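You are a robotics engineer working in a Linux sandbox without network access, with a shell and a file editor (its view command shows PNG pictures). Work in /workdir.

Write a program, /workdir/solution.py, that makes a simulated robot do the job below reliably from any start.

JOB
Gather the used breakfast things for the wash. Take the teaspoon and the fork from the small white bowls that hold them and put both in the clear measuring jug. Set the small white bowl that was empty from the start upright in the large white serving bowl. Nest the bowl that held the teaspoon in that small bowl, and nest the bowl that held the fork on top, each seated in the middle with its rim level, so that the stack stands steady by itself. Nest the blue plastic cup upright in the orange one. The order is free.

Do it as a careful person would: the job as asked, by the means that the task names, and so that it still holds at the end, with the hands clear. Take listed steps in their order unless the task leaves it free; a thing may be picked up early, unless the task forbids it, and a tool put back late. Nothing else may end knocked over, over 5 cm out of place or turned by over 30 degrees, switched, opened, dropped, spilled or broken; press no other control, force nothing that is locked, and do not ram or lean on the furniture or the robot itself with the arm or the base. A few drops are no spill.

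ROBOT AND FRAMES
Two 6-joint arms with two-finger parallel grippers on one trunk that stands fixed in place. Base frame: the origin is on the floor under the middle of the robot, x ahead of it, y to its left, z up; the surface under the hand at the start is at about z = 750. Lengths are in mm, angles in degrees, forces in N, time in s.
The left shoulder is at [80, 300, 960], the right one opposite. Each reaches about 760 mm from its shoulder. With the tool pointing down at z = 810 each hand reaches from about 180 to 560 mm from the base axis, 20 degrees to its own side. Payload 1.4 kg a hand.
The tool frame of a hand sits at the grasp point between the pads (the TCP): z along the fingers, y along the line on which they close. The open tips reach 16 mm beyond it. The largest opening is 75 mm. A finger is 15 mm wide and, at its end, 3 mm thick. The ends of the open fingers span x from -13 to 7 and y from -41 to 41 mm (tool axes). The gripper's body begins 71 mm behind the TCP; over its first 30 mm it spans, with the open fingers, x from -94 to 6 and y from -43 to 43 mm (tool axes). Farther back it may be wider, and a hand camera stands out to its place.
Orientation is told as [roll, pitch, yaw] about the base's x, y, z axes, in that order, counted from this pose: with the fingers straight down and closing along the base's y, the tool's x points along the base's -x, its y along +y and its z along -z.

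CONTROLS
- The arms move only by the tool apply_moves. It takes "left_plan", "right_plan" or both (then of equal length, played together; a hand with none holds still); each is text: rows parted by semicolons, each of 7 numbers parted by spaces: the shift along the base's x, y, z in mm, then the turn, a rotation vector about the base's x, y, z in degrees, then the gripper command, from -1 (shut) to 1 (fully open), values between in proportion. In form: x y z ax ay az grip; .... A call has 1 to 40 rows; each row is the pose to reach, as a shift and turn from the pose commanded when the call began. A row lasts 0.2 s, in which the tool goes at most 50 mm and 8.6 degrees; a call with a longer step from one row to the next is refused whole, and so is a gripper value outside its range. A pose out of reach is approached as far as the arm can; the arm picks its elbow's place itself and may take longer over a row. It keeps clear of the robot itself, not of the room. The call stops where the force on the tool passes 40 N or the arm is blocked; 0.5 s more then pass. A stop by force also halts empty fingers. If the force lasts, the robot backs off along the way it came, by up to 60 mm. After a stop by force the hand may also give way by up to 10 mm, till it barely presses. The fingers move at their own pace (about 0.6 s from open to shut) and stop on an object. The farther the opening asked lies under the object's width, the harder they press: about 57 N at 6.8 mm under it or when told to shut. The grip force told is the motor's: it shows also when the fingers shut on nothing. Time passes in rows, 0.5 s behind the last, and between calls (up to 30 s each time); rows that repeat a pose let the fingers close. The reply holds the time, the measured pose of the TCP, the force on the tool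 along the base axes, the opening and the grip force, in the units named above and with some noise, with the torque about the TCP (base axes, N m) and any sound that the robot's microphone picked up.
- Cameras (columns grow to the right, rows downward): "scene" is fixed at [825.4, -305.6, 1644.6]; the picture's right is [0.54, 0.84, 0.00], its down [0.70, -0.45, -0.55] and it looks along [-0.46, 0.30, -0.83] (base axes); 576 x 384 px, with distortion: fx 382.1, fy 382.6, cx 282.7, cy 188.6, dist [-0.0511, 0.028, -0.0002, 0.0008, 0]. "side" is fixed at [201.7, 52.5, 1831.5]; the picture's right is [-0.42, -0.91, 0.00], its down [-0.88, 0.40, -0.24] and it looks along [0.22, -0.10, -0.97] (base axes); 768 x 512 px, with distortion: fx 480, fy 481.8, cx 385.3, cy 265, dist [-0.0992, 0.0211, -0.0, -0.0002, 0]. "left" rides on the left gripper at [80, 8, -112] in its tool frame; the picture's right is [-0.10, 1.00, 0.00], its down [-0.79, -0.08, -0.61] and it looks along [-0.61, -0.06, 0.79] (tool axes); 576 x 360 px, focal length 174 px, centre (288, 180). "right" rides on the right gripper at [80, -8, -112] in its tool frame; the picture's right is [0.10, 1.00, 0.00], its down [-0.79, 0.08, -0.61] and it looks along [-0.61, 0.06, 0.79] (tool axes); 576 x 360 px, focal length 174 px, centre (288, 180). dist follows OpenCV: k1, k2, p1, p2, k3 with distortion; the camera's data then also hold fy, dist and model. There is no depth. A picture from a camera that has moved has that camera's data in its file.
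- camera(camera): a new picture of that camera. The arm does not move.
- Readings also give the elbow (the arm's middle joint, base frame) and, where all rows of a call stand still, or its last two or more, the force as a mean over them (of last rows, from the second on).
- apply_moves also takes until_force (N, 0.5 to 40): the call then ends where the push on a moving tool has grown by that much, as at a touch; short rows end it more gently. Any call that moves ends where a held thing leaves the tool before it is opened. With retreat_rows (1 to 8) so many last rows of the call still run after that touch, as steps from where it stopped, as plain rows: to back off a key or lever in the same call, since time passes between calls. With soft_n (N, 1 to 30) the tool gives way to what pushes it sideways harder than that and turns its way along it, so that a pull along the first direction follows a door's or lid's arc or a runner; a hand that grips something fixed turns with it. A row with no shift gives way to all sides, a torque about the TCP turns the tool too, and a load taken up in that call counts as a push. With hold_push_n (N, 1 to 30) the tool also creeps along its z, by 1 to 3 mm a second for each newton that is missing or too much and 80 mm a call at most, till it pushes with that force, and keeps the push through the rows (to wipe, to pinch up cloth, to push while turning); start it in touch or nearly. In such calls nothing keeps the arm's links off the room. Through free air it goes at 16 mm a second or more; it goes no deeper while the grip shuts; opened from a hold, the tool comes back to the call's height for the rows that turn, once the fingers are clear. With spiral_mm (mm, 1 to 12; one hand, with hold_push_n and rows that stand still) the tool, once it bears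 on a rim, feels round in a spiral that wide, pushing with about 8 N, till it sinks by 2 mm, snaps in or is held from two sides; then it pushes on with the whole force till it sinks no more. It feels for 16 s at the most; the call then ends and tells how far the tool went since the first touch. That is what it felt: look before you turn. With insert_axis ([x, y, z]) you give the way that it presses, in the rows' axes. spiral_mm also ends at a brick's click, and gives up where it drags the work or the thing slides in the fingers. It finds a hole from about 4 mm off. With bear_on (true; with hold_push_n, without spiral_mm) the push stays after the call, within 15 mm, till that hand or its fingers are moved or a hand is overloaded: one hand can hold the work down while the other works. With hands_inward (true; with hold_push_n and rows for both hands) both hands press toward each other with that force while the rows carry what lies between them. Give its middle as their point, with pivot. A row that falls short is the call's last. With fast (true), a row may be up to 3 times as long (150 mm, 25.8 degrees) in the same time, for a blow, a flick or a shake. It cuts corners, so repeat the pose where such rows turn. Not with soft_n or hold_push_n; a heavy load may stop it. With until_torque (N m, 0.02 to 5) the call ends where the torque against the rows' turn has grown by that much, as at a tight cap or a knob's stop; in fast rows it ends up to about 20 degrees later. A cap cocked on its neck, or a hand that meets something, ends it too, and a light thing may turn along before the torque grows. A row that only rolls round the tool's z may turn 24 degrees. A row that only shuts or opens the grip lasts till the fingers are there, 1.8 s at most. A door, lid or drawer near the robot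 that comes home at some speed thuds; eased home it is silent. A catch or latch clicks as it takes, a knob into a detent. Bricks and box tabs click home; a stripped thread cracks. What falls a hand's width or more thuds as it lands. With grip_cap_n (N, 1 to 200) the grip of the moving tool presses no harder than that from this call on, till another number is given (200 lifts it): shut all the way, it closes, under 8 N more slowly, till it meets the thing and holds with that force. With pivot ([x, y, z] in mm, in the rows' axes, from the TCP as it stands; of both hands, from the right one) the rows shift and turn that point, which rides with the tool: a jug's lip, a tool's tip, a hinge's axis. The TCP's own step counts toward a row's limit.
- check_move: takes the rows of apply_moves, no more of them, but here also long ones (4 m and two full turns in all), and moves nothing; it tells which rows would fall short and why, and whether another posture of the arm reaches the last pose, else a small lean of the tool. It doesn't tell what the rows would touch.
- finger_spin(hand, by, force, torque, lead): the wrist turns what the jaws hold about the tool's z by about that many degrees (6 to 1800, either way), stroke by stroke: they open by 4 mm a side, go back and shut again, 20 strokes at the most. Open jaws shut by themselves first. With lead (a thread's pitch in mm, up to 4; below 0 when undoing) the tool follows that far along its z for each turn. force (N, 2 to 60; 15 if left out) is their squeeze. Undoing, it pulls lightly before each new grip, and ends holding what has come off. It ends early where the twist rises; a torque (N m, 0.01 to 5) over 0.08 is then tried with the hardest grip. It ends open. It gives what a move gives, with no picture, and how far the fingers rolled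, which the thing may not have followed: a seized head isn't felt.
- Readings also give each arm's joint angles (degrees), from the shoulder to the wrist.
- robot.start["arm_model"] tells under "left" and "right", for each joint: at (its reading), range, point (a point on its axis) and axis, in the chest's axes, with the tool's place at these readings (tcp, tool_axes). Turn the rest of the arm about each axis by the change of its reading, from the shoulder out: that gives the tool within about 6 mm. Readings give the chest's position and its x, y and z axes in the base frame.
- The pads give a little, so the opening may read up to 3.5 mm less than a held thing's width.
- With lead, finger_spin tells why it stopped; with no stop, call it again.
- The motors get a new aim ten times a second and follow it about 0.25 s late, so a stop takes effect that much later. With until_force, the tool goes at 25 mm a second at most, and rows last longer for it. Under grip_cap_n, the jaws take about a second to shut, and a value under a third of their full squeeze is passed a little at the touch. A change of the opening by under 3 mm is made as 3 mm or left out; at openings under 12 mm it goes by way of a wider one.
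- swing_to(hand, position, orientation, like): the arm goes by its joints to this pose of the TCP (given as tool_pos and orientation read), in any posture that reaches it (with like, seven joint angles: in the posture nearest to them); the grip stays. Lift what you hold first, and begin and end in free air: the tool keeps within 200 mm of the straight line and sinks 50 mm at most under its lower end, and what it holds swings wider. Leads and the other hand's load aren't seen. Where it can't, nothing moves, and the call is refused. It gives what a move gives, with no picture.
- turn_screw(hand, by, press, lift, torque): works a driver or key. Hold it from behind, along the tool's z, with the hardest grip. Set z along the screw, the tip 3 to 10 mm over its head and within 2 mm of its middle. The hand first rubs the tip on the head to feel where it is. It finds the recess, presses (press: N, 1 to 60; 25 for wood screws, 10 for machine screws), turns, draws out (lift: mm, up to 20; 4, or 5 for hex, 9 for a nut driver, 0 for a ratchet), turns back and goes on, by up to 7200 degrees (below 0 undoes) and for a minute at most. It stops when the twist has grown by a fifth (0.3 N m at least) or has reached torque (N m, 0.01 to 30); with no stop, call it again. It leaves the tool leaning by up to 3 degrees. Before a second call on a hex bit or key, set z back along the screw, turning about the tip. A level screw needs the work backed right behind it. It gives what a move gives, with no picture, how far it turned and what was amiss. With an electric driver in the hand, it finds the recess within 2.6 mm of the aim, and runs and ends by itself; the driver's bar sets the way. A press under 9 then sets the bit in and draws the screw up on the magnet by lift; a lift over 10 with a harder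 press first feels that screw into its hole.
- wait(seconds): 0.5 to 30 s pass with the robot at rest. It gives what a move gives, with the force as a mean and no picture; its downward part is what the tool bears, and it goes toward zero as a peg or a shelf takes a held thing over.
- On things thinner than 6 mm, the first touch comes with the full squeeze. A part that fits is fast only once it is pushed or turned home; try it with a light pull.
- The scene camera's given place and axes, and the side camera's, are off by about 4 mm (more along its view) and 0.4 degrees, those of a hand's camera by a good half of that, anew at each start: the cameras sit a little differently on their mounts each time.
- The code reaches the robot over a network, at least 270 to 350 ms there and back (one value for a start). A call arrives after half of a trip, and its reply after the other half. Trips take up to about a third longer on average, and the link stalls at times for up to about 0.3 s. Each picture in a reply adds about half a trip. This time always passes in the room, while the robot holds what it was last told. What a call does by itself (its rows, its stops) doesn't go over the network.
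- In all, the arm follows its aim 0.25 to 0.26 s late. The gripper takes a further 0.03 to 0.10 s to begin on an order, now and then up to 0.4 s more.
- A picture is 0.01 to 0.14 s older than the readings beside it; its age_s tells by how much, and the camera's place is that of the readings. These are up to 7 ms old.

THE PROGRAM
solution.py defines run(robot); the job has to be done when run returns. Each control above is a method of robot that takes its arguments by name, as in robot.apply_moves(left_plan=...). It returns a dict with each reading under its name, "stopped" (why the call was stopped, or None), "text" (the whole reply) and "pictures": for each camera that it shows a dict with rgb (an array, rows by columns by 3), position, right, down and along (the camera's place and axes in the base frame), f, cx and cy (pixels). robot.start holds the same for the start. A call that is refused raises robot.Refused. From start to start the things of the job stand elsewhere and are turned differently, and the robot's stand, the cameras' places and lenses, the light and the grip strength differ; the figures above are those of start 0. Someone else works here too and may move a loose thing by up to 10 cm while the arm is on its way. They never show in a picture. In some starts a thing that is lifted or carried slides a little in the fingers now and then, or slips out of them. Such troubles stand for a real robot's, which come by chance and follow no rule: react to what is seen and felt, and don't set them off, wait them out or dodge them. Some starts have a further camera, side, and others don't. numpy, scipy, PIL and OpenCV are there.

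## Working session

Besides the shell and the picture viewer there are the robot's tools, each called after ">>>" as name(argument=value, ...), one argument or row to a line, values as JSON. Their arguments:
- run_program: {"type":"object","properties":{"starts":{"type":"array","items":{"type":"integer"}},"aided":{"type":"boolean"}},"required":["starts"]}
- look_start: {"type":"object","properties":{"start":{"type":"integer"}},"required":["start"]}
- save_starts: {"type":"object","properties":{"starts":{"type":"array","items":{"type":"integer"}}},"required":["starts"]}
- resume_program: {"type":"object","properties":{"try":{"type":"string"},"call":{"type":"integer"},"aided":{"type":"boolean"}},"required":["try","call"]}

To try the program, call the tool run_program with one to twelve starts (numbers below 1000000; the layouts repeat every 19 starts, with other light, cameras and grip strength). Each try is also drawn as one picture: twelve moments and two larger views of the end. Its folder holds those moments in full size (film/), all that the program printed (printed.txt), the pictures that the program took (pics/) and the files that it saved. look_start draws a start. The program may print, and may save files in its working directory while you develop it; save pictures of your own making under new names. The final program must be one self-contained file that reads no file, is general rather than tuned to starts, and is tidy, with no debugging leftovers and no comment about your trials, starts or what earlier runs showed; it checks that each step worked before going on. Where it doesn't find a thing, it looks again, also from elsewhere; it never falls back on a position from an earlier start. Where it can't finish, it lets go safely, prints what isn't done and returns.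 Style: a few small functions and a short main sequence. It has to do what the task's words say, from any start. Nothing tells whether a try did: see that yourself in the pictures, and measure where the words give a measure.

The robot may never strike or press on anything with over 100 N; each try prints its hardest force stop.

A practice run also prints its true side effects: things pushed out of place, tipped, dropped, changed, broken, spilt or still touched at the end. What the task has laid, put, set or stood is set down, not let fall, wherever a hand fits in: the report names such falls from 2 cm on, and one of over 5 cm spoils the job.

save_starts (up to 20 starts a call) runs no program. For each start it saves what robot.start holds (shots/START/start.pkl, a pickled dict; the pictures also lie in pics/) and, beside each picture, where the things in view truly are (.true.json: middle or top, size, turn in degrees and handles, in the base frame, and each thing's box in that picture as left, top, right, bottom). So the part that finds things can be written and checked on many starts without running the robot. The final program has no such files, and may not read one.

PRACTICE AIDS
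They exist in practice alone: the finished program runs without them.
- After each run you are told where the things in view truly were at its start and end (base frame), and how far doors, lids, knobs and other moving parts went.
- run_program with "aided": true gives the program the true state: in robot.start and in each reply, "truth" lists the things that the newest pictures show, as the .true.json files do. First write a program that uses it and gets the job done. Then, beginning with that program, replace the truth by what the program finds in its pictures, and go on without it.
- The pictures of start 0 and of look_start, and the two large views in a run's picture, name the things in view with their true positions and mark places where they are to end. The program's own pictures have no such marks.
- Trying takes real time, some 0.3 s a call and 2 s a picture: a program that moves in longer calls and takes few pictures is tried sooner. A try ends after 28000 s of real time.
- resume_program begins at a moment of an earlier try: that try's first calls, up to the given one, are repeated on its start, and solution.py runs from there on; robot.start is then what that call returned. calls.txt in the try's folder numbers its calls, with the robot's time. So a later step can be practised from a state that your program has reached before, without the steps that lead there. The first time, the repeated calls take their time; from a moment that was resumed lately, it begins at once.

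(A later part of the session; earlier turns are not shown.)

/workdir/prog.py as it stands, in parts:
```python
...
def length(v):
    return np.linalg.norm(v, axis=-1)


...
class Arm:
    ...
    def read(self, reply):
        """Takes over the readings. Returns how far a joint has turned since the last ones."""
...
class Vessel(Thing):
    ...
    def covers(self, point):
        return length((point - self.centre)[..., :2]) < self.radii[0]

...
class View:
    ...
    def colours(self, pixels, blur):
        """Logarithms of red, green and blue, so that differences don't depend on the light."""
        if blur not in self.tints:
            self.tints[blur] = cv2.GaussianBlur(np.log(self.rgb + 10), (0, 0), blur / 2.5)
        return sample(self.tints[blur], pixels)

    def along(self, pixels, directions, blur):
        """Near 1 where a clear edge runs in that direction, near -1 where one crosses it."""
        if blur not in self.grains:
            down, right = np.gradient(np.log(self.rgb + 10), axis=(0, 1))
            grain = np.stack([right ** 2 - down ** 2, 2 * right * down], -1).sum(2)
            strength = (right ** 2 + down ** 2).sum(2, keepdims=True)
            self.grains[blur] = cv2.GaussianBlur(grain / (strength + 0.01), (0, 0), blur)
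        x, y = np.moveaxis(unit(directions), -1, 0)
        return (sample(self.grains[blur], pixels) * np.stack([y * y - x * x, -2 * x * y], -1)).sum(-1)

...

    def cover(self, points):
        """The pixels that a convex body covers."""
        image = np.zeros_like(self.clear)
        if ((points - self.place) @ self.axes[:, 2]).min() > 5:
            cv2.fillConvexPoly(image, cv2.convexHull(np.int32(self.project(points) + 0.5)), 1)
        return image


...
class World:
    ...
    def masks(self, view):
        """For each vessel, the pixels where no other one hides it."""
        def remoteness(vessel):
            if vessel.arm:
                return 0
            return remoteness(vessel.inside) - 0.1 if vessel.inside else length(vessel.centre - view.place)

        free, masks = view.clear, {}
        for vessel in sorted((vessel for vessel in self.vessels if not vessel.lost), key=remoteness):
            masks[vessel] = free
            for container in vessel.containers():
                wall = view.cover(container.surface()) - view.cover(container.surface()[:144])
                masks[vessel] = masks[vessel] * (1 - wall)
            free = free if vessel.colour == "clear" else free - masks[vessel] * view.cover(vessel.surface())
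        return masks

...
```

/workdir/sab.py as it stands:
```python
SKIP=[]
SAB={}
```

```bash
cd /workdir; sed -n 900,1379p solution.py
```

```text
        utensil.roll(roll)
        matches[roll] = find_utensil(world, utensil, *how)
    best = max(rolls, key=lambda roll: matches[roll].share + 0.02 * (roll == rolls[0]))
    utensil.roll(best)
    return matches[best]


def rule_out(world, view):
    """The pixels that show no fallen utensil: outside the vessels, all but new grey streaks on the brown table."""
    red, _, blue = np.moveaxis(np.log(view.rgb + 10), -1, 0)
    vessels = np.max([view.cover(vessel.surface()) for vessel in world.standing()], 0)
    streaks = cv2.morphologyEx(np.maximum(ramp(red - blue, 0.4, 0.7), vessels), cv2.MORPH_BLACKHAT, np.ones((25, 25)))
    if view.mount in world.stands:
        streaks *= length(cv2.GaussianBlur(np.log((view.rgb + 50) / (view.mount.first_rgb + 50)), (0, 0), 1)) > 0.08
    return cv2.erode((1 - streaks) * (1 - vessels) * view.clear, np.ones((3, 3)))


def landing_odds(world, utensil, views):
    """A function that rates poses of a fallen utensil: better in a small bowl, worse high up or where ruled out."""
    ruled_out = {view: rule_out(world, view) for view in views}

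    def odds(centres, axes):
        spine = placed(utensil.spine[::2], centres, axes)
        against = sum(ramp(sample(ruled_out[view], view.project(spine)).mean(1), 0.3, 1) for view in views)
        in_bowl = np.any([bowl.covers(spine.mean(1)) for bowl in world.bowls], 0)
        return 0.04 * in_bowl - 0.2 * (against + (spine[..., 2].mean(1) > TABLE + 100))

    return odds


# Moving

def travel(world, arm, place, axes):
    """Goes to a pose by the way that keeps the hand and its load clear of the things."""
    start, start_axes = arm.pose()
    points = hand_skin(arm.opening)
    if arm.load:
        points = np.vstack([points, (arm.load.surface(12) - start) @ start_axes])
    share = np.linspace(0, 1, 25)[1:, None]
    from_ends = np.minimum(share, 1 - share)
    seeds = arm.q + share * (arm.solve(place, axes, arm.error, arm.zero)[0] - arm.q)
    detours = box([0, -50, -100, -160], [0], [0, 40, 80, 130])
    paths = start + share * (place - start) + np.minimum(1, 4 * from_ends) * detours[:, None]
    postures, miss = arm.solve(paths, arm.forward(seeds, arm.error)[1], arm.error, seeds)
    swept = placed(points, *arm.forward(postures[:, 1:-2], arm.error)[:2])
    gap = np.minimum(world.gaps(swept).min(0), swept[..., 2].min(-1) - TABLE - 70)
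    wanted = 15 + 30 * np.minimum(1, 5 * from_ends[1:-2, 0])
    cost = np.maximum(wanted - gap, 0).max(1) + miss.max(1) + length(detours) / 25
    arm.aim = arm.q + arm.lag + arm.sag()
    arm.follow(postures[cost.argmin()])


def park(world, but=None):
    """Takes the hands up and aside, from where their cameras overlook the table."""
    for arm in world.arms:
        side = np.sign(arm.pivots[0, 1])
        place = np.array([280, 350 * side, 1060])
        if arm is not but and length(arm.pose()[0] - place) > 40:
            travel(world, arm, place, about(UP, -25 * side) @ about(Y, -28) @ TOOL_DOWN)
    return True


def look_closely(world, point, swing=0, aloft=False):
    """A picture from the nearer free hand: of a place on the table from above, of one aloft from the side."""
    arm = min((arm for arm in world.arms if not arm.load), key=lambda arm: length(point - arm.pivots[0]))
    height, least_tilt, nearest = (point[2], 55, 320) if aloft else (TABLE + 60, 5, 220)
    tilt, distance = grid(np.arange(least_tilt, 61, 5), np.arange(nearest, 421, 20))
    axes = about(UP, bearing(point - arm.pivots[0]) + swing) @ about(Y, -tilt) @ TOOL_DOWN
    places = np.r_[point[:2], height] + apply(axes, np.outer(distance, [0.21, 0, -0.98]) - HAND_CAMERA)
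    too_low = np.maximum(ABOVE_ALL - placed(hand_skin(arm.opening), places, axes)[..., 2].min(1), 0)
    best = (distance / 8 + tilt / 3 + too_low + 2 * np.maximum(8 - arm.slack(places, axes), 0)).argmin()
    park(world, but=arm)
    travel(world, arm, places[best], axes[best])
    return world.look(arm)[0]


def look_twice(world, point):
    return [look_closely(world, point, swing) for swing in (-20, 20)]


# Finding

def locate_vessel(world, vessel, views):
    """Finds a vessel on the table. A place counts if it still matches best after a further look at it."""
    for spot in LOOKOUTS:
        share, centre, axes = find_vessel(world, vessel, views)
        if share < LEAST_SHARE[vessel.colour]:
            vessel.lost = True
        elif not vessel.lost and length(centre - vessel.centre) < 15:
            return
        else:
            for inner in world.vessels + world.cutlery:
                if vessel in inner.containers():
                    world.lay(inner, inner.centre + centre - vessel.centre, inner.axes, ANYHOW)
            world.lay(vessel, centre, axes, ON_TABLE)
        views = [*views, look_closely(world, spot if vessel.lost else centre)]
    vessel.lost = True


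def locate_fallen(world, vessel, views):
    """Looks whether a vessel that has fallen lies in or against another one."""
    share, centre, axes = find_vessel(world, vessel, views + look_twice(world, vessel.centre), fallen=True)
    below = [other for other in world.standing() if other.covers(centre - vessel.height * axes[:, 2])]
    if share > LEAST_SHARE[vessel.colour] - 0.1 and (below or axes[2, 2] < 0.95):
        vessel.inside = max(below, key=lambda other: len(other.containers()), default=None)
        for _ in range(3):
            world.lay(vessel, centre, axes, 2 * ANYHOW)
            share, centre, axes = traced(world.look_all_round(), vessel), vessel.centre, vessel.axes
            if share > 0.6:
                return
        vessel.lose()


def locate_in_jug(world, utensil):
    """Looks whether a utensil leans in the jug. A fainter match will do if it was let go inside it."""
    jug, least = world.jug, 0.15 if utensil.inside is world.jug else 0.21
    utensil.roll(0)
    for swings in ((-20, 20), (-45, 45)):
        views = [look_closely(world, jug.centre, swing) for swing in swings]
        share, centre, axes = find_utensil(world, utensil, views, leaning, [*jug.centre[:2], 0], [42, 42, 180], 6000)
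        if share > least:
            utensil.lay(centre, axes)
            utensil.inside = jug
            return


def locate_utensil(world, utensil, views):
    """Looks for a utensil in the jug if it was last over it, then on the table and in the bowls, ever farther off."""
    last, overview = utensil.midpoint(), [view for view in views if view.mount in world.stands]
    if length((last - world.jug.centre)[:2]) < 80:
        locate_in_jug(world, utensil)
    for spot in [last, *sorted(TILES, key=lambda tile: length((tile - last)[:2]))[:4]]:
        if not utensil.lost:
            return
        close = []
        for spread, count in (([140, 140, 180], 18000), ([30, 30, 180], 4000)):
            close += look_twice(world, spot)
            how = close, lying, [*spot[:2], 0], spread, count, landing_odds(world, utensil, overview + close)
            share, centre, axes = find_rolled(world, utensil, (0, 180), *how)
            spot = centre + axes @ utensil.middle
        if share > 0.3 and world.in_reach(centre):
            utensil.lay(centre, axes)
            utensil.inside = next((bowl for bowl in world.bowls if bowl.covers(spot)), None)


def track_utensil(world, utensil, views):
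    """Follows a utensil that lies near where it is thought to be. It is lost if the last view doesn't show it there."""
    near, view = [*utensil.midpoint()[:2], bearing(utensil.axes[:, 0])], views[-1]
    _, centre, axes = find_utensil(world, utensil, views, lying, near, [30, 30, 25])
    matched, seen = utensil_likeness(view, utensil, world.unexplained(view, utensil), 0.7, centre[None], axes[None])
    utensil.lost = matched[0] / (seen[0] + 0.15) < 0.22
    if not utensil.lost:
        utensil.lay(centre, axes)


def hangs_as_taken(world, utensil, views):
    """Whether a held utensil is seen where it should be. The holding hand's picture counts threefold."""
    views = views + 2 * [view for view in views if view.mount is utensil.arm]
    share, _, axes = find_utensil(world, utensil, views, dangling, [0, 0, 0], [15, 15, 50])
    swing = np.degrees(length(axes[:, 0] - utensil.axes[:, 0]))
    return share > 0.2 and swing < 14


def inspect(world, utensil):
    """Shows a held utensil to the other hand from the side, and notes how it lies between the pads."""
    arm = utensil.arm
    park(world)
    views = [look_closely(world, utensil.midpoint(), swing, aloft=True) for swing in (-18, 0, 18)] + world.look(arm)
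    rolls = (90, -90) if arm.opening < 4.5 else (0, 180)
    share, centre, axes = find_rolled(world, utensil, rolls, views, dangling, [0, 0, 0], [90, 15, 60], 4000)
    if share > 0.15:
        utensil.lay(centre, axes, arm)


def locate_landmarks(world):
    """Finds the white bowls, by which the cameras are aligned: first in fixed pictures, with the arms in two places."""
    views = [world.picture(stand) for stand in world.stands]
    park(world)
    views += [world.picture(stand) for stand in world.stands]
    for view in views:
        view.mount.first_rgb = view.rgb
    for bowl in [world.serving, *world.bowls]:
        match = find_vessel(world, bowl, views)
        world.lay(bowl, match.centre, match.axes, ON_TABLE)
    views = world.look_all_round()
    for bowl in [*world.bowls, world.serving]:
        locate_vessel(world, bowl, views)


def review(world):
    """Looks over the whole table and finds every vessel that is not where it was."""
    if not world.standing():
        locate_landmarks(world)
    park(world)
    views = world.look_all_round()
    for vessel in world.vessels:
        if not vessel.arm and not vessel.inside and (vessel.lost or not world.shows(views, vessel)):
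            vessel.lost = True
            if vessel.upset:
                locate_fallen(world, vessel, views)
            if vessel.lost:
                locate_vessel(world, vessel, views)
    return views


def sort_bowls(world):
    """Looks into the small bowls, and orders them: the empty one, the teaspoon's, the fork's."""
    found = {}
    for bowl in sorted(world.bowls, key=lambda bowl: -bowl.centre[1]):
        views, near = look_twice(world, bowl.centre), [*bowl.centre[:2], 0]
        bowl.lost = bowl.lost or not all(world.shows([view], bowl) for view in views)
        if bowl.lost:
            raise Trouble("a small bowl is not where it was")
        for utensil in world.cutlery:
            found[utensil, bowl] = find_utensil(world, utensil, views, lying, near, [15, 15, 180], 3000)
    world.bowls = max(permutations(world.bowls),
                      key=lambda bowls: sum(found[pair].share for pair in zip(world.cutlery, bowls[1:])))
    for utensil, bowl in zip(world.cutlery, world.bowls[1:]):
        share, centre, axes = found[utensil, bowl]
        utensil.lay(centre, axes)
        utensil.inside, utensil.lost = bowl, share < LEAST_SHARE["steel"]
    for bowl, name, seat in zip(world.bowls, ("empty bowl", "teaspoon's bowl", "fork's bowl"), (-24, 25, 25)):
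        bowl.name, bowl.seat = name, seat


def survey(world):
    """Finds the things of the job, and a glass that may stand in the way."""
    share, centre, axes = find_vessel(world, world.glass, review(world))
    world.glass.lay(centre, axes)
    world.glass.lost = share < LEAST_SHARE["clear"]
    sort_bowls(world)
    return True


# Choosing grips

def tool_pose(hold, centre, axes):
    return centre + apply(axes, hold[0]), axes @ hold[1]


def way_out(axes):
    """The way between the pads that leads up."""
    return unit(UP - axes[..., 2, 1, None] * axes[..., 1])


def rate(world, arm, thing, places, axes, ways, opening):
    """How easily and how freely the hand gets to these poses along these ways."""
    slack = np.minimum(arm.slack(places, axes), arm.slack(places + ways, axes))
    score, near = np.minimum(slack, 16) + 2 * np.minimum(slack - 3, 0) - 300, slack > -12
    points = placed(hand_skin(opening), places[near], axes[near])
    points = np.concatenate([points + rise * unit(ways[near])[:, None] for rise in (0, 35)], 1)
    gaps = world.gaps(points, thing)
    crowding = (np.maximum(16 - gaps, 0) + 1.5 * np.maximum(4.5 - gaps, 0) ** 3).sum(0)
    clutter = TABLE + 80 * ramp(length(points[..., :2] - places[near][:, None, :2]), 50, 130)
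    in_clutter = np.interp((points[..., 2] - clutter).min(1), [-80, -6, 30], [110, 12, 0])
    in_table = np.maximum(TABLE - 12 - points[..., 2].min(1), 0)
    score[near] += 300 - crowding - in_clutter - 20 * in_table
    return score


def rate_seats(world, arm, thing, target, hold):
    """How well a thing, held like that, goes to each of its seats in the target."""
    offsets, seat_axes, ways, awkward = thing.seats(target, arm)
    places, axes = tool_pose(hold, target.centre + offsets, seat_axes)
    for other in world.cutlery:
        if other.inside is target and other is not thing and isinstance(thing, Utensil):
            centres = target.centre + offsets + np.multiply.outer([0, 0.2, 0.4, 0.6], ways)
            gaps = other.distance(placed(thing.spine, centres, seat_axes)).min((0, 2))
            awkward = awkward + 2 * np.maximum(12 - gaps, 0)
    return rate(world, arm, thing, places, axes, ways, thing.open_to_leave) - awkward


def choose_grip(world, thing, target):
    """The arm, the hold and the side that do best both for taking a thing and for leaving it in the target."""
    (sides, side_awkward), options = thing.sides(), []
    for *hold, awkward in zip(*thing.grips()):
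        places, axes = tool_pose(hold, thing.centre, thing.axes @ sides)
        for arm in world.arms:
            scores = rate(world, arm, thing, places, axes, 80 * way_out(axes), thing.open_to_take) - side_awkward
            options.append((scores.max() - awkward, arm, hold, sides[scores.argmax()]))
    best_score, best = -260, None
    for score, arm, hold, side in sorted(options, key=lambda option: -option[0]):
        if score > best_score - 20:
            score += rate_seats(world, arm, thing, target, hold).max()
            if score > best_score:
                best_score, best = score, (arm, hold, side)
    if not best:
        raise Trouble(f"the {thing.name} is out of reach")
    return best


# Taking and putting

def approach(world, arm, thing, hold, side):
    """Brings the open fingers round a thing by stages, following it with the hand's camera."""
    planned, axes = tool_pose(hold, thing.centre, thing.axes @ side)
    vessel = thing if isinstance(thing, Vessel) else thing.inside
    arm.grip, way, views = thing.open_to_take, way_out(axes), []
    travel(world, arm, planned + 80 * way, axes)
    for gap in (45, 18, 0, 0, 0):
        views += world.look(arm)
        if isinstance(thing, Utensil) and views[-1].good:
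            track_utensil(world, thing, [view for view in views if view.good] + views[-1:])
        place, axes = tool_pose(hold, thing.centre, thing.axes @ side)
        if thing.lost or length(place - planned) > 25 or vessel and not world.shows(views[-1:], vessel):
            raise Trouble(f"the {thing.name} is not where it was")
        if isinstance(thing, Utensil):
            tips = place + 16 * axes[:, 2]
            place[2] += max(0, world.ground(tips) - 3 - tips[2])
        if length(arm.pose()[0] - place) < 3.5:
            break
        arm.line(place + gap * way, axes)
        if length(arm.pose()[0] - place - gap * way) > 14:
            raise Trouble(f"the hand does not get to the {thing.name}")


def lift(world, arm, thing, hold):
    """Shuts the fingers and lifts the thing. A vessel that slides in them is set down again."""
    arm.jaws(0)
    place, axes = arm.pose()
    world.lay(thing, place - axes @ hold[1].T @ hold[0], axes @ hold[1].T, ANYHOW, arm)
    thing.inside, thing.taken_from, thing.home = None, thing.inside, (thing.centre, thing.axes)
    arm.shift(45 * UP)
    if isinstance(thing, Vessel):
        share = traced(world.look(arm, *world.stands), thing)
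        slid, swung = (thing.hold()[0] - hold[0])[2], np.degrees(length(thing.axes[:, 2] - thing.home[1][:, 2]))
        if share < 0.4 or slid > 8 or swung > 13:
            put_back(world, thing)
            raise Trouble(f"the {thing.name} slid in the fingers")
    arm.shift(40 * UP)


def take(world, thing, target):
    arm, hold, side = choose_grip(world, thing, target)
    park(world, but=arm)
    approach(world, arm, thing, hold, side)
    lift(world, arm, thing, hold)


def lower(world, thing, goal, top):
    """Takes a held thing down by stages, looking and correcting at each, and stops if it pushes the jug along.

    Tells whether it got low enough to let go.
    """
    arm, jug, stood = thing.arm, world.jug, world.jug.centre
    for gap in thing.stages(top):
        for _ in range(3):
            arm.line(*goal(gap), pace=0.35)
            views = world.look(arm, *world.stands)
            share, miss = traced(views, thing), arm.pose()[0] - goal(gap)[0]
            if gap < 5 and gap + miss[2] < thing.highest_release - 3:
                break
            if thing.inside is jug and (length(jug.centre - stood) > 6 or not world.shows(views, jug, 0.1)):
                return False
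            if gap > 5 and length(miss[:2]) < thing.leeway + gap / 25 and miss[2] < 14 and share > 0.4:
                break
        if miss[2] > 14 or share < 0.4:
            break
    return gap + miss[2] < thing.highest_release


def choose_seat(world, thing, target):
    """The best of a held thing's seats. If none can be reached, the thing is put back to be taken anew."""
    offsets, axes, ways, _ = thing.seats(target, thing.arm)
    scores = rate_seats(world, thing.arm, thing, target, thing.hold()) - 2 * length(turn_between(thing.axes, axes))
    if scores.max() < -280:
        put_back(world, thing)
        raise Trouble(f"the {target.name} is out of reach")
    return [options[scores.argmax()] for options in (offsets, axes, ways)]


def put(world, thing, target):
    """Carries a held thing over the target, makes sure that this still stands there, and sets the thing in."""
    arm, (offset, axes, way) = thing.arm, choose_seat(world, thing, target)

    def goal(gap):
        return tool_pose(thing.hold(), target.centre + offset + gap * way / way[2], axes)

    park(world, but=arm)
    travel(world, arm, *goal(way[2]))
    views = world.look_all_round()
    if not world.shows(views, [target, *target.containers()][-1]):
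        raise Trouble(f"the {target.name} is not where it was")
    if isinstance(thing, Utensil) and not thing.upset and not hangs_as_taken(world, thing, views):
        thing.upset = True
        raise Trouble(f"the {thing.name} has moved in the fingers")
    thing.inside = target
    if not lower(world, thing, goal, way[2]):
        thing.upset = True
        raise Trouble(f"the {thing.name} does not go down into the {target.name}")
    let_go(world, thing)
    if isinstance(thing, Vessel):
        world.look(arm, *world.stands)


def put_back(world, thing):
    """Sets a thing that is still held down where it was taken."""
    if thing.arm:
        place, axes = tool_pose(thing.hold(), *thing.home)
        if length(thing.arm.pose()[0] - place) > 60:
            travel(world, thing.arm, place + 80 * UP, axes)
        for gap in (15, 0):
            thing.arm.line(place + gap * UP, axes, pace=0.35)
        thing.inside = thing.taken_from
        let_go(world, thing)
    return True


def let_go(world, thing):
    """Opens the fingers and draws them out. A utensil tips over then, so it has to be found anew."""
    arm = thing.arm
    arm.unload()
    world.lay(thing, thing.centre, thing.axes, ANYHOW)
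    thing.lost = thing.upset = isinstance(thing, Utensil)
    arm.jaws(thing.open_to_leave)
    arm.shift(35 * way_out(arm.pose()[1]))
    arm.shift(55 * UP)


def back_off(world):
    """Lifts the hands, and what they hold, clear of all things."""
    for arm in world.arms:
        place, axes = arm.pose()
        if arm.load:
            arm.load.inside, lowest, way = None, arm.load.surface()[:, 2].min(), UP
        else:
            arm.grip, lowest, way = max(arm.grip, 20), place[2] - 20, way_out(axes)
        if lowest < TABLE + 160:
            with suppress(Trouble, world.robot.Refused):
                arm.shift(35 * way)
                arm.shift((TABLE + 140 - lowest) * UP)


# The job

def bring(world, thing, target):
    """Tells whether a thing is seen to be well in place in the target, and takes it there if it is not."""
    views = review(world)
    if thing.lost and isinstance(thing, Utensil):
        locate_utensil(world, thing, views)
    for part in (thing, target):
        if part.lost:
            raise Trouble(f"the {part.name} is not to be seen")
    if thing.seated(target):
        return True
    if not thing.arm:
        take(world, thing, target)
    if isinstance(thing, Utensil) and thing.upset:
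        inspect(world, thing)
    put(world, thing, target)
    return False


def persist(world, step, *things):
    """Repeats a step till it reports success. After a trouble the hands back off first."""
    for _ in range(6):
        try:
            if step(world, *things):
                return True
        except (Trouble, world.robot.Refused):
            back_off(world)
    return False


def run(robot):
    world = World(robot)
    if not persist(world, survey):
        print("Nothing is done: the small bowls were not found.")
        return
    (teaspoon, fork), (empty, second, third) = world.cutlery, world.bowls
    todo = {fork: world.jug, teaspoon: world.jug, empty: world.serving, second: empty, third: second,
            world.blue: world.orange}
    for thing, target in 2 * list(todo.items()):
        if thing in todo and target not in todo and thing not in (fork.inside, teaspoon.inside):
            if persist(world, bring, thing, target):
                del todo[thing]
            persist(world, put_back, thing)
    persist(world, park)
    for thing, target in todo.items():
        print(f"Not done: the {thing.name} into the {target.name}.")
```

```bash
cd /workdir; sed -n 80,140p mock.py; cat build.py; cat wrap.py | head -60
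```

```text
            im[m>0]=lay[m>0]; done.append(t)
        for t in s.things:
            if isinstance(t,Q.Utensil):
                for i in range(29): fill(Q.placed(np.vstack([t.spine[i:i+2]+np.outer(sd*t.widths[i:i+2],Q.Y) for sd in(-1,1)]),t.centre,t.axes),(70,75,70))
        for n,a in s.arms.items():
            for part in a.parts(s.open[n])[:4]: fill(Q.placed(part,*s.pose[n]),(25,25,25))
        pic['rgb']=im
        return dict(pictures={camera:pic},text='',stopped=None)
if __name__=='__main__':
    st=int(sys.argv[1]); d=f'/tmp/mock_start{st}'; os.makedirs(d,exist_ok=True); os.chdir(d); sys.path.insert(0,'/workdir')
    ev=None
    if len(sys.argv)>2:
        import mockev; ev=getattr(mockev,sys.argv[2])
    m=Mock(st,ev); import wrap; wrap.run(m)
    for t in m.things: print(t.name,np.round(t.centre),end='; ')
    print()
# build.py : prog.py without trace lines -> solution.py ; build.py dev : the logging wrapper
import re,sys,ast
if len(sys.argv)>1:
    open('solution.py','w').write("import sys\nsys.path.insert(0,'/workdir')\nimport wrap\ndef run(robot): wrap.run(robot)\n"); sys.exit()
s=open('prog.py').read().replace('def trace(*a):\n    pass\n\n\n','')
s=''.join(l for l in s.splitlines(True) if not re.match(r'\s*trace\(',l))
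s=s.replace('except (Trouble, world.robot.Refused) as trouble:','except (Trouble, world.robot.Refused):')
assert 'trace(' not in s; t=ast.parse(s); open('solution.py','w').write(s)
names=[n.id for n in ast.walk(t) if isinstance(n,ast.Name) and isinstance(n.ctx,ast.Load)]+[n.attr for n in ast.walk(t) if isinstance(n,ast.Attribute) and isinstance(n.ctx,ast.Load)]
for n in ast.walk(t):
    if isinstance(n,(ast.FunctionDef,ast.ClassDef)) and n.name not in names and n.name not in('run','__init__'): print('unused',n.name)
    if isinstance(n,ast.FunctionDef):
        loads={m.id for m in ast.walk(n) if isinstance(m,ast.Name) and isinstance(m.ctx,ast.Load)}
        for m in ast.walk(n):
            if isinstance(m,ast.Name) and isinstance(m.ctx,ast.Store) and m.id not in loads and m.id!='_': print('unused',n.name,m.id)
        if n.end_lineno-n.lineno>26: print('long',n.name,n.end_lineno-n.lineno)
    if isinstance(n,ast.Attribute) and isinstance(n.ctx,ast.Store) and n.attr not in names: print('unused attr',n.attr)
for n in t.body:
    if isinstance(n,ast.Assign):
        for m in ast.walk(n.targets[0]):
            if isinstance(m,ast.Name) and m.id not in names: print('unused const',m.id)
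print(len(s.splitlines()),'lines, longest',max(map(len,s.splitlines())))
# dev wrapper: logging around prog.py
import pickle, traceback, sys, time, copy
import numpy as np, cv2
import prog as P
np.set_printoptions(precision=1,suppress=True,linewidth=250,legacy='1.25')
OUT=open('dbg.txt','w',buffering=1); ITEMS=[]; MOVES=[]; G=dict(calls=0,truth=[],last={},all={})
def fmt(a): return (f'{a:.2f}' if abs(a)<2 else f'{a:.1f}') if isinstance(a,float) else '['+' '.join(fmt(x) for x in a)+']' if isinstance(a,(list,tuple)) else str(a)
def say(*a): print(G['calls'],*[fmt(x) for x in a],file=OUT)
P.trace=say
NAMES=('teaspoon','fork','cereal bowl','serving bowl','plastic cup','measuring jug')
class Spy:
    def __init__(s,robot,side): 
        s.r=robot; s.start=dict(robot.start); s.Refused=robot.Refused
        s.start['pictures']={k:v for k,v in robot.start['pictures'].items() if side or k!='side'}
        s.start.pop('truth',None)
    def __getattr__(s,n):
        def f(**k):
            import sab
            if G['calls']>getattr(sab,'CAP',900): raise RuntimeError('cap')
            r=getattr(s.r,n)(**k); G['calls']+=1
            if n=='apply_moves': MOVES.append((G['calls'],k,{a:b for a,b in r.items() if a not in('pictures','truth')}))
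            if r.get('stopped'): say('STOP',r['stopped'][:150])
            for line in r['text'].split('\n'):
                if 'sound' in line or 'heard' in line or 'short' in line: say('TEXT',line[:200])
            if n=='camera':
                G['pic']=dict(r['pictures'][k['camera']]); G['pic']['rgb']=cv2.imencode('.png',np.asarray(G['pic']['rgb']),[cv2.IMWRITE_PNG_COMPRESSION,1])[1]; G['truth']=[t for t in r.get('truth') or [] if 'centre' in t and t['name'] in NAMES]
                ch=[t for t in G['truth'] if (t['name'],tuple(t['centre']),t['tilt']) not in G['last']]
                for t in ch: G['last'][(t['name'],tuple(t['centre']),t['tilt'])]=1
                if ch: say('      T',*[f"{t['name'][:5]}{[int(x) for x in t['centre']]} y{t['yaw']:.0f} t{t['tilt']} z{int(t['foot_top_z'][0])}".replace(', ',',') for t in ch])
            return r
        return f
def things(w):
    if 'list' not in G: G['list']=w.vessels+w.cutlery
    return G['list']
def snap(w):
    T=things(w); ix=lambda t: None if t is None else T.index(t)
    return dict(state=w.state(),cov=w.cov.astype(np.float32),arms=[(a.q,a.opening,a.seen_at) for a in w.arms],
        things=[(t.laid,t.arm and w.arms.index(t.arm),ix(t.inside),getattr(t,'seat',None),t.lost) for t in T])
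def run(robot,main=None,side=None):
    import os
    if side is None: side=int(os.getcwd().split('start')[-1])%3==0
    spy=Spy(robot,side); pic=P.World.picture; look=P.World.look
    def pic2(w,mount):
        v=pic(w,mount); things(w); G['world']=w
        v.item=dict(cam=mount.name,pic=G['pic'],truth=G['truth'],call=G['calls']); return v
    def look2(w,*mounts):
        before=snap(w); p0=[a.pose()[0] for a in w.arms]; views=look(w,*mounts)
        ITEMS.append(dict(call=G['calls'],before=before,after=snap(w),views=[v.item for v in views]))
        out=[]
        for v in views:
            a=v.mount; out+=[a.name[:2]+('' if v.good else ' BAD')]
            if a in w.arms and len(views)<4 and a is mounts[0]: out+=[a.pose()[0],'d',a.pose()[0]-p0[w.arms.index(a)],'o',a.opening]
            out+=[f"{v.share(w.standing()):.2f}"]+[f"h{v.share([t]):.2f}" for t in w.vessels if t.arm]
        say('   look',*out)
        return views
    P.World.picture=pic2; P.World.look=look2
    sabotage(int(os.getcwd().split('start')[-1]))
    t0=time.process_time()
    try: (main or P.run)(spy)
    except Exception: say(traceback.format_exc()[-1500:]); print('EXCEPTION',traceback.format_exc()[-200:])
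```

```bash
cd /workdir; python3 - <<'E'
s=open('prog.py').read()
old='''        def remoteness(vessel):
            if vessel.arm:
                return 0
            return remoteness(vessel.inside) - 0.1 if vessel.inside else length(vessel.centre - view.place)

        free, masks = view.clear, {}
        for vessel in sorted((vessel for vessel in self.vessels if not vessel.lost), key=remoteness):
'''
new='''        free, masks = view.clear, {}
        for vessel in sorted((vessel for vessel in self.vessels if not vessel.lost), key=view.remoteness):
'''
assert old in s; s=s.replace(old,new)
old='''    def cover(self, points):
        """The pixels that a convex body covers."""
'''
new='''    def remoteness(self, vessel):
        """The order in which vessels hide each other: a held one first, an inner one before its container."""
        if vessel.arm:
            return 0
        return self.remoteness(vessel.inside) - 0.1 if vessel.inside else length(vessel.centre - self.place)

'''+old
assert old in s; s=s.replace(old,new)
open('prog.py','w').write(s)
E
python3 build.py; cp prog.py prog_v16.py; (timeout 560 python3 memtest.py 0 > /tmp/mem0.txt 2>&1); cat /tmp/mem0.txt | head -30; tail -1 /tmp/mem0.txt
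```

```text
1380 lines, longest 120
base 95.28125
98 run persist survey review locate_landmarks picture
125 run persist survey review locate_landmarks picture
160 run persist survey review locate_landmarks find_vessel <genexpr> likeness along
185 run persist survey review locate_landmarks find_vessel <genexpr> likeness
224 run persist bring take choose_grip rate_seats rate gaps distance length
257 run persist bring take choose_grip rate_seats rate length
283 run persist bring put lower shows <genexpr> likeness along
311 run persist bring put lower look seek search score <genexpr> likeness along
340 run persist bring put lower look refine edges length
367 run persist bring put lower look seek search score <genexpr> likeness along
402 run persist bring put lower look seek search score <genexpr> likeness along
432 run persist bring put lower look seek search score <genexpr> likeness along
458 run persist bring put lower look seek search score <genexpr> likeness along
488 run persist bring put lower look seek search score <genexpr> likeness along
513 run persist bring put lower look seek search score <genexpr> likeness along
peak 516.18359375 end 327.46875 time 195.59927582740784 calls 463
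516 bring put lower look
516 bring put let_go unload
513 bring put lower line
437 bring review park travel
437 bring put look refine
437 bring put look seek
401 bring review look_all_round look
391 bring review shows <genexpr>
391 bring take choose_grip rate
391 bring take choose_grip rate_seats
391 bring take approach travel
391 bring take approach look
391 bring take approach shows
teaspoon [499, -69, 879]; jug [510, -45, 895]; fork [526, -36, 901]; bowl [549, 251, 825]; serving [550, 250, 849]; bowl [546, 252, 850]; bowl [543, 253, 875]; cup [485, -213, 850]; cup [485, -212, 894]; 
```

```bash
cd /workdir; python3 - <<'E'
s=open('prog.py').read()
old="self.tints[blur] = cv2.GaussianBlur(np.log(self.rgb + 10), (0, 0), blur / 2.5)"
new="self.tints = {blur: cv2.GaussianBlur(np.log(self.rgb + 10), (0, 0), blur / 2.5)}"
assert old in s; s=s.replace(old,new)
old="self.grains[blur] = cv2.GaussianBlur(grain / (strength + 0.01), (0, 0), blur)"
new="self.grains = {blur: cv2.GaussianBlur(grain / (strength + 0.01), (0, 0), blur)}"
assert old in s; s=s.replace(old,new)
open('prog.py','w').write(s)
E
python3 build.py; cp prog.py prog_v16.py; (timeout 560 python3 memtest.py 0 > /tmp/mem0.txt 2>&1); cat /tmp/mem0.txt | head -16; tail -1 /tmp/mem0.txt
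```

```text
1380 lines, longest 120
base 95.34765625
96 run persist survey review locate_landmarks picture
121 run persist survey review locate_landmarks park travel solve forward
147 run persist survey review locate_landmarks find_vessel <genexpr> likeness along
174 run persist survey review locate_landmarks find_vessel <genexpr> likeness project
216 run persist bring take choose_grip rate_seats rate gaps distance length
254 run persist bring put lower shows <genexpr> likeness along
281 run persist bring put lower look seek search score <genexpr> likeness along
peak 303.71484375 end 259.578125 time 228.1680989265442 calls 463
303 bring put lower look
299 bring put let_go unload
297 bring put lower line
269 bring put lower shows
267 bring put look refine
267 bring put look seek
261 bring review park travel
teaspoon [499, -69, 879]; jug [510, -45, 895]; fork [526, -36, 901]; bowl [549, 251, 825]; serving [550, 250, 849]; bowl [546, 252, 850]; bowl [543, 253, 875]; cup [485, -213, 850]; cup [485, -212, 894]; 
```

>>> run_program(
  starts=[137,138,139,140,141,142,143,144],
)

```text
start 137: the program ran to its end; ended at 769 s after 483 calls; force stops 0; side effects: none; picture: runs/044_start137/film.png
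truly, at the start (base frame, mm): teaspoon middle [380.0, 29.0, 814.0], turned -90.0 degrees; measuring jug middle [560.0, -45.0, 822.0], turned -90.0 degrees; fork middle [400.0, -180.0, 828.0], turned -90.0 degrees; cereal bowl middle [380.0, 240.0, 784.0], turned -90.0 degrees; serving bowl middle [600.0, 250.0, 800.0], turned -90.0 degrees; cereal bowl middle [380.0, 30.0, 784.0], turned -90.0 degrees; cereal bowl top [380.0, 240.0, 758.0], turned -90.0 degrees; cereal bowl middle [400.0, -180.0, 784.0], turned -90.0 degrees; bowl top [380.0, 30.0, 758.0], turned -90.0 degrees; plastic cup middle [567.0, -257.0, 800.0], turned 34.0 degrees; plastic beaker top [670.0, -180.0, 754.0], turned -90.0 degrees; tumbler middle [610.0, -475.0, 796.0], turned -90.0 degrees; plastic cup middle [670.0, -180.0, 800.0], turned -90.0 degrees; tumbler middle [622.0, -568.0, 796.0], turned -90.0 degrees; microfibre cloth middle [715.0, 64.0, 768.0], its own corners [[606.0, 96.0, 755.0], [715.0, 60.0, 753.0], [763.0, 23.0, 753.0], [717.0, 60.0, 791.0]], 31% lying open
truly, at the end (base frame, mm): teaspoon middle [562.0, -32.0, 805.0], turned 150.0 degrees; measuring jug middle [560.0, -45.0, 822.0], turned -90.0 degrees; fork middle [577.0, -14.0, 841.0], turned -146.0 degrees; cereal bowl middle [600.0, 252.0, 792.0], turned -30.0 degrees; serving bowl middle [600.0, 250.0, 800.0], turned -90.0 degrees; cereal bowl middle [601.0, 253.0, 817.0], turned -81.0 degrees; cereal bowl middle [601.0, 252.0, 841.0], turned -63.0 degrees; bowl top [601.0, 253.0, 791.0], turned -81.0 degrees; plastic cup middle [672.0, -181.0, 846.0], turned -25.0 degrees; plastic beaker top [672.0, -181.0, 754.0], turned -89.0 degrees

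start 138: the program ran to its end; ended at 741 s after 462 calls; force stops 0; side effects: none; picture: runs/044_start138/film.png
truly, at the start (base frame, mm): teaspoon middle [430.0, 79.0, 814.0], turned -90.0 degrees; measuring jug middle [642.0, -40.0, 822.0], turned -2.0 degrees; fork middle [450.0, -130.0, 828.0], turned -90.0 degrees; cereal bowl middle [430.0, 290.0, 784.0], turned -90.0 degrees; serving bowl middle [650.0, 300.0, 800.0], turned -90.0 degrees; cereal bowl middle [430.0, 80.0, 784.0], turned -90.0 degrees; cereal bowl top [430.0, 290.0, 758.0], turned -90.0 degrees; cereal bowl middle [450.0, -130.0, 784.0], turned -90.0 degrees; bowl top [430.0, 80.0, 758.0], turned -90.0 degrees; plastic cup middle [581.0, -238.0, 800.0], turned -179.0 degrees; plastic beaker top [706.0, -166.0, 754.0], turned 70.0 degrees; tumbler middle [660.0, -425.0, 796.0], turned -90.0 degrees; plastic cup middle [706.0, -166.0, 800.0], turned 70.0 degrees; tumbler middle [672.0, -518.0, 796.0], turned -90.0 degrees; microfibre cloth middle [765.0, 114.0, 768.0], its own corners [[656.0, 146.0, 755.0], [765.0, 110.0, 753.0], [813.0, 73.0, 753.0], [767.0, 110.0, 791.0]], 31% lying open
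truly, at the end (base frame, mm): teaspoon middle [624.0, -46.0, 806.0], turned 136.0 degrees; measuring jug middle [640.0, -40.0, 822.0], turned -4.0 degrees; fork middle [638.0, -36.0, 836.0], turned -151.0 degrees; cereal bowl middle [653.0, 300.0, 792.0], turned -89.0 degrees; serving bowl middle [650.0, 300.0, 800.0], turned -90.0 degrees; cereal bowl middle [652.0, 300.0, 817.0], turned 27.0 degrees; cereal bowl middle [653.0, 300.0, 841.0], turned -49.0 degrees; bowl top [652.0, 300.0, 791.0], turned 27.0 degrees; plastic cup middle [708.0, -165.0, 844.0], turned 128.0 degrees; plastic beaker top [708.0, -165.0, 754.0], turned 70.0 degrees

start 139: the program ran to its end; ended at 685 s after 465 calls; force stops 0; side effects: none; picture: runs/044_start139/film.png
truly, at the start (base frame, mm): teaspoon middle [380.0, -71.0, 814.0], turned -90.0 degrees; measuring jug middle [560.0, -145.0, 822.0], turned -90.0 degrees; fork middle [400.0, -280.0, 828.0], turned -90.0 degrees; cereal bowl middle [380.0, 140.0, 784.0], turned -90.0 degrees; serving bowl middle [600.0, 150.0, 800.0], turned -90.0 degrees; cereal bowl middle [380.0, -70.0, 784.0], turned -90.0 degrees; cereal bowl top [380.0, 140.0, 758.0], turned -90.0 degrees; cereal bowl middle [400.0, -280.0, 784.0], turned -90.0 degrees; bowl top [380.0, -70.0, 758.0], turned -90.0 degrees; plastic cup middle [637.0, -448.0, 800.0], turned 8.0 degrees; plastic beaker top [670.0, -280.0, 754.0], turned -90.0 degrees; plastic cup middle [670.0, -280.0, 800.0], turned -90.0 degrees; tumbler middle [610.0, -575.0, 796.0], turned -90.0 degrees; hanging loop middle [754.0, -104.0, 753.0]; microfibre cloth middle [715.0, -36.0, 768.0], its own corners [[606.0, -4.0, 755.0], [715.0, -40.0, 753.0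], [763.0, -77.0, 753.0], [717.0, -40.0, 791.0]], 31% lying open; tumbler middle [622.0, -668.0, 796.0], turned -90.0 degrees
truly, at the end (base frame, mm): teaspoon middle [574.0, -124.0, 814.0], turned 165.0 degrees; measuring jug middle [558.0, -145.0, 822.0], turned -92.0 degrees; fork middle [571.0, -134.0, 836.0], turned -171.0 degrees; cereal bowl middle [600.0, 153.0, 792.0], turned -20.0 degrees; serving bowl middle [600.0, 150.0, 800.0], turned -90.0 degrees; cereal bowl middle [601.0, 152.0, 817.0], turned -66.0 degrees; cereal bowl middle [602.0, 153.0, 841.0], turned -78.0 degrees; bowl top [601.0, 152.0, 791.0], turned -66.0 degrees; plastic cup middle [677.0, -279.0, 844.0], turned -2.0 degrees; plastic beaker top [677.0, -279.0, 754.0], turned -86.0 degrees

start 140: the program ran to its end; ended at 746 s after 470 calls; force stops 0; side effects: none; picture: runs/044_start140/film.png
truly, at the start (base frame, mm): teaspoon middle [380.0, 79.0, 814.0], turned -90.0 degrees; measuring jug middle [560.0, 5.0, 822.0], turned -90.0 degrees; fork middle [400.0, -130.0, 828.0], turned -90.0 degrees; cereal bowl middle [380.0, 290.0, 784.0], turned -90.0 degrees; serving bowl middle [600.0, 300.0, 800.0], turned -90.0 degrees; cereal bowl middle [380.0, 80.0, 784.0], turned -90.0 degrees; cereal bowl top [380.0, 290.0, 758.0], turned -90.0 degrees; cereal bowl middle [400.0, -130.0, 784.0], turned -90.0 degrees; bowl top [380.0, 80.0, 758.0], turned -90.0 degrees; plastic cup middle [541.0, -255.0, 800.0], turned -136.0 degrees; plastic beaker top [657.0, -161.0, 754.0], turned 110.0 degrees; tumbler middle [610.0, -425.0, 796.0], turned -90.0 degrees; plastic cup middle [657.0, -161.0, 800.0], turned 110.0 degrees; tumbler middle [622.0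, -518.0, 796.0], turned -90.0 degrees; microfibre cloth middle [715.0, 114.0, 768.0], its own corners [[606.0, 146.0, 755.0], [715.0, 110.0, 753.0], [763.0, 73.0, 753.0], [717.0, 110.0, 791.0]], 31% lying open
truly, at the end (base frame, mm): teaspoon middle [558.0, 12.0, 807.0], turned 140.0 degrees; measuring jug middle [560.0, 5.0, 822.0], turned -90.0 degrees; fork middle [575.0, 28.0, 838.0], turned -152.0 degrees; cereal bowl middle [600.0, 304.0, 792.0], turned -39.0 degrees; serving bowl middle [600.0, 300.0, 800.0], turned -90.0 degrees; cereal bowl middle [600.0, 305.0, 817.0], turned -18.0 degrees; cereal bowl top [600.0, 304.0, 766.0], turned -39.0 degrees; cereal bowl middle [601.0, 303.0, 841.0], turned -41.0 degrees; bowl top [600.0, 305.0, 791.0], turned -18.0 degrees; plastic cup middle [661.0, -159.0, 845.0], turned 157.0 degrees; plastic beaker top [662.0, -159.0, 754.0], turned 106.0 degrees; tumbler middle [610.0, -425.0, 796.0], turned -90.0 degrees

start 141: the program ran to its end; ended at 769 s after 494 calls; force stops 0; side effects: none; picture: runs/044_start141/film.png
truly, at the start (base frame, mm): teaspoon middle [330.0, -71.0, 814.0], turned -90.0 degrees; measuring jug middle [504.0, -192.0, 822.0], turned -89.0 degrees; fork middle [350.0, -280.0, 828.0], turned -90.0 degrees; cereal bowl middle [330.0, 140.0, 784.0], turned -90.0 degrees; serving bowl middle [550.0, 150.0, 800.0], turned -90.0 degrees; cereal bowl middle [330.0, -70.0, 784.0], turned -90.0 degrees; cereal bowl top [330.0, 140.0, 758.0], turned -90.0 degrees; cereal bowl middle [350.0, -280.0, 784.0], turned -90.0 degrees; bowl top [330.0, -70.0, 758.0], turned -90.0 degrees; plastic cup middle [485.0, -414.0, 800.0], turned -116.0 degrees; plastic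 beaker top [607.0, -338.0, 754.0], turned -98.0 degrees; plastic cup middle [607.0, -338.0, 800.0], turned -98.0 degrees; tumbler middle [560.0, -575.0, 796.0], turned -90.0 degrees; hanging loop middle [704.0, -104.0, 753.0]; microfibre cloth middle [665.0, -36.0, 768.0], its own corners [[556.0, -4.0, 755.0], [665.0, -40.0, 753.0], [713.0, -77.0, 753.0], [667.0, -40.0, 791.0]], 31% lying open; tumbler middle [572.0, -668.0, 796.0], turned -90.0 degrees
truly, at the end (base frame, mm): teaspoon middle [498.0, -167.0, 805.0], turned -127.0 degrees; measuring jug middle [504.0, -192.0, 822.0], turned -89.0 degrees; fork middle [519.0, -169.0, 838.0], turned -164.0 degrees; cereal bowl middle [550.0, 148.0, 792.0], turned -91.0 degrees; serving bowl middle [550.0, 150.0, 800.0], turned -90.0 degrees; cereal bowl middle [550.0, 149.0, 817.0], turned -41.0 degrees; cereal bowl top [550.0, 148.0, 766.0], turned -91.0 degrees; cereal bowl middle [550.0, 150.0, 841.0], turned -73.0 degrees; bowl top [550.0, 149.0, 791.0], turned -41.0 degrees; plastic cup middle [609.0, -336.0, 844.0], turned -149.0 degrees; plastic beaker top [609.0, -336.0, 754.0], turned -98.0 degrees; plastic cup middle [609.0, -336.0, 800.0], turned -98.0 degrees

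start 142: the program ran to its end; ended at 705 s after 463 calls; force stops 0; side effects: none; picture: runs/044_start142/film.png
truly, at the start (base frame, mm): teaspoon middle [430.0, 79.0, 814.0], turned -90.0 degrees; measuring jug middle [591.0, 50.0, 822.0], turned 89.0 degrees; fork middle [450.0, -130.0, 828.0], turned -90.0 degrees; cereal bowl middle [430.0, 290.0, 784.0], turned -90.0 degrees; serving bowl middle [650.0, 300.0, 800.0], turned -90.0 degrees; cereal bowl middle [430.0, 80.0, 784.0], turned -90.0 degrees; cereal bowl top [430.0, 290.0, 758.0], turned -90.0 degrees; cereal bowl middle [450.0, -130.0, 784.0], turned -90.0 degrees; bowl top [430.0, 80.0, 758.0], turned -90.0 degrees; plastic cup middle [570.0, -291.0, 800.0], turned 28.0 degrees; plastic beaker top [711.0, -192.0, 754.0], turned -87.0 degrees; tumbler middle [660.0, -425.0, 796.0], turned -90.0 degrees; plastic cup middle [711.0, -192.0, 800.0], turned -87.0 degrees; tumbler middle [672.0, -518.0, 796.0], turned -90.0 degrees; microfibre cloth middle [765.0, 114.0, 768.0], its own corners [[656.0, 146.0, 755.0], [765.0, 110.0, 753.0], [813.0, 73.0, 753.0], [767.0, 110.0, 791.0]], 31% lying open
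truly, at the end (base frame, mm): teaspoon middle [593.0, 31.0, 805.0], turned 159.0 degrees; measuring jug middle [591.0, 50.0, 822.0], turned 89.0 degrees; fork middle [602.0, 47.0, 837.0], turned -143.0 degrees; cereal bowl middle [652.0, 303.0, 792.0], turned -10.0 degrees; serving bowl middle [650.0, 300.0, 800.0], turned -90.0 degrees; cereal bowl middle [652.0, 304.0, 817.0], turned -4.0 degrees; cereal bowl middle [652.0, 305.0, 841.0], turned -52.0 degrees; bowl top [652.0, 304.0, 791.0], turned -4.0 degrees; plastic cup middle [715.0, -190.0, 844.0], turned -14.0 degrees; plastic beaker top [715.0, -190.0, 754.0], turned -89.0 degrees

start 143: the program ran to its end; ended at 745 s after 482 calls; force stops 0; side effects: none; picture: runs/044_start143/film.png
truly, at the start (base frame, mm): teaspoon middle [380.0, -71.0, 814.0], turned -90.0 degrees; measuring jug middle [552.0, -104.0, 822.0], turned 92.0 degrees; fork middle [400.0, -280.0, 828.0], turned -90.0 degrees; cereal bowl middle [380.0, 140.0, 784.0], turned -90.0 degrees; serving bowl middle [600.0, 150.0, 800.0], turned -90.0 degrees; cereal bowl middle [380.0, -70.0, 784.0], turned -90.0 degrees; cereal bowl top [380.0, 140.0, 758.0], turned -90.0 degrees; cereal bowl middle [400.0, -280.0, 784.0], turned -90.0 degrees; bowl top [380.0, -70.0, 758.0], turned -90.0 degrees; plastic cup middle [538.0, -326.0, 800.0], turned 53.0 degrees; plastic beaker top [670.0, -280.0, 754.0], turned -90.0 degrees; plastic cup middle [670.0, -280.0, 800.0], turned -90.0 degrees; tumbler middle [610.0, -575.0, 796.0], turned -90.0 degrees; hanging loop middle [754.0, -104.0, 753.0]; microfibre cloth middle [715.0, -36.0, 768.0], its own corners [[606.0, -4.0, 755.0], [715.0, -40.0, 753.0],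 [763.0, -77.0, 753.0], [717.0, -40.0, 791.0]], 31% lying open; tumbler middle [622.0, -668.0, 796.0], turned -90.0 degrees
truly, at the end (base frame, mm): teaspoon middle [566.0, -127.0, 807.0], turned -137.0 degrees; measuring jug middle [552.0, -104.0, 822.0], turned 92.0 degrees; fork middle [563.0, -114.0, 835.0], turned -156.0 degrees; cereal bowl middle [600.0, 152.0, 792.0], turned -24.0 degrees; serving bowl middle [600.0, 150.0, 800.0], turned -90.0 degrees; cereal bowl middle [602.0, 152.0, 817.0], turned -65.0 degrees; cereal bowl middle [602.0, 153.0, 841.0], turned -82.0 degrees; bowl top [602.0, 152.0, 791.0], turned -65.0 degrees; plastic cup middle [672.0, -279.0, 845.0], turned 0.0 degrees; plastic beaker top [672.0, -279.0, 754.0], turned -85.0 degrees

start 144: the program ran to its end; ended at 1699 s after 776 calls; force stops 0; side effects: cereal bowl was dropped, not set down; picture: runs/044_start144/film.png
truly, at the start (base frame, mm): teaspoon middle [430.0, -21.0, 814.0], turned -90.0 degrees; measuring jug middle [610.0, -95.0, 822.0], turned -90.0 degrees; fork middle [450.0, -230.0, 828.0], turned -90.0 degrees; cereal bowl middle [430.0, 190.0, 784.0], turned -90.0 degrees; serving bowl middle [650.0, 200.0, 800.0], turned -90.0 degrees; cereal bowl middle [430.0, -20.0, 784.0], turned -90.0 degrees; cereal bowl top [430.0, 190.0, 758.0], turned -90.0 degrees; cereal bowl middle [450.0, -230.0, 784.0], turned -90.0 degrees; bowl top [430.0, -20.0, 758.0], turned -90.0 degrees; plastic cup middle [570.0, -454.0, 800.0], turned 86.0 degrees; plastic beaker top [641.0, -236.0, 754.0], turned -89.0 degrees; plastic cup middle [641.0, -236.0, 800.0], turned -89.0 degrees; tumbler middle [660.0, -525.0, 796.0], turned -90.0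 degrees; tumbler middle [672.0, -618.0, 796.0], turned -90.0 degrees
truly, at the end (base frame, mm): teaspoon middle [605.0, -65.0, 808.0], turned -157.0 degrees; measuring jug middle [607.0, -96.0, 822.0], turned -93.0 degrees; fork middle [619.0, -79.0, 835.0], turned -156.0 degrees; cereal bowl middle [260.0, 360.0, 34.0], turned -144.0 degrees; serving bowl middle [650.0, 200.0, 800.0], turned -90.0 degrees; cereal bowl middle [430.0, -20.0, 784.0], turned -90.0 degrees; cereal bowl top [260.0, 360.0, 8.0], turned -144.0 degrees; cereal bowl middle [450.0, -230.0, 784.0], turned -90.0 degrees; bowl top [430.0, -20.0, 758.0], turned -90.0 degrees; plastic cup middle [639.0, -236.0, 844.0], turned 64.0 degrees; plastic beaker top [640.0, -236.0, 754.0], turned -89.0 degrees
Not done: the empty bowl into the serving bowl.
Not done: the teaspoon's bowl into the empty bowl.
Not done: the fork's bowl into the teaspoon's bowl.
```

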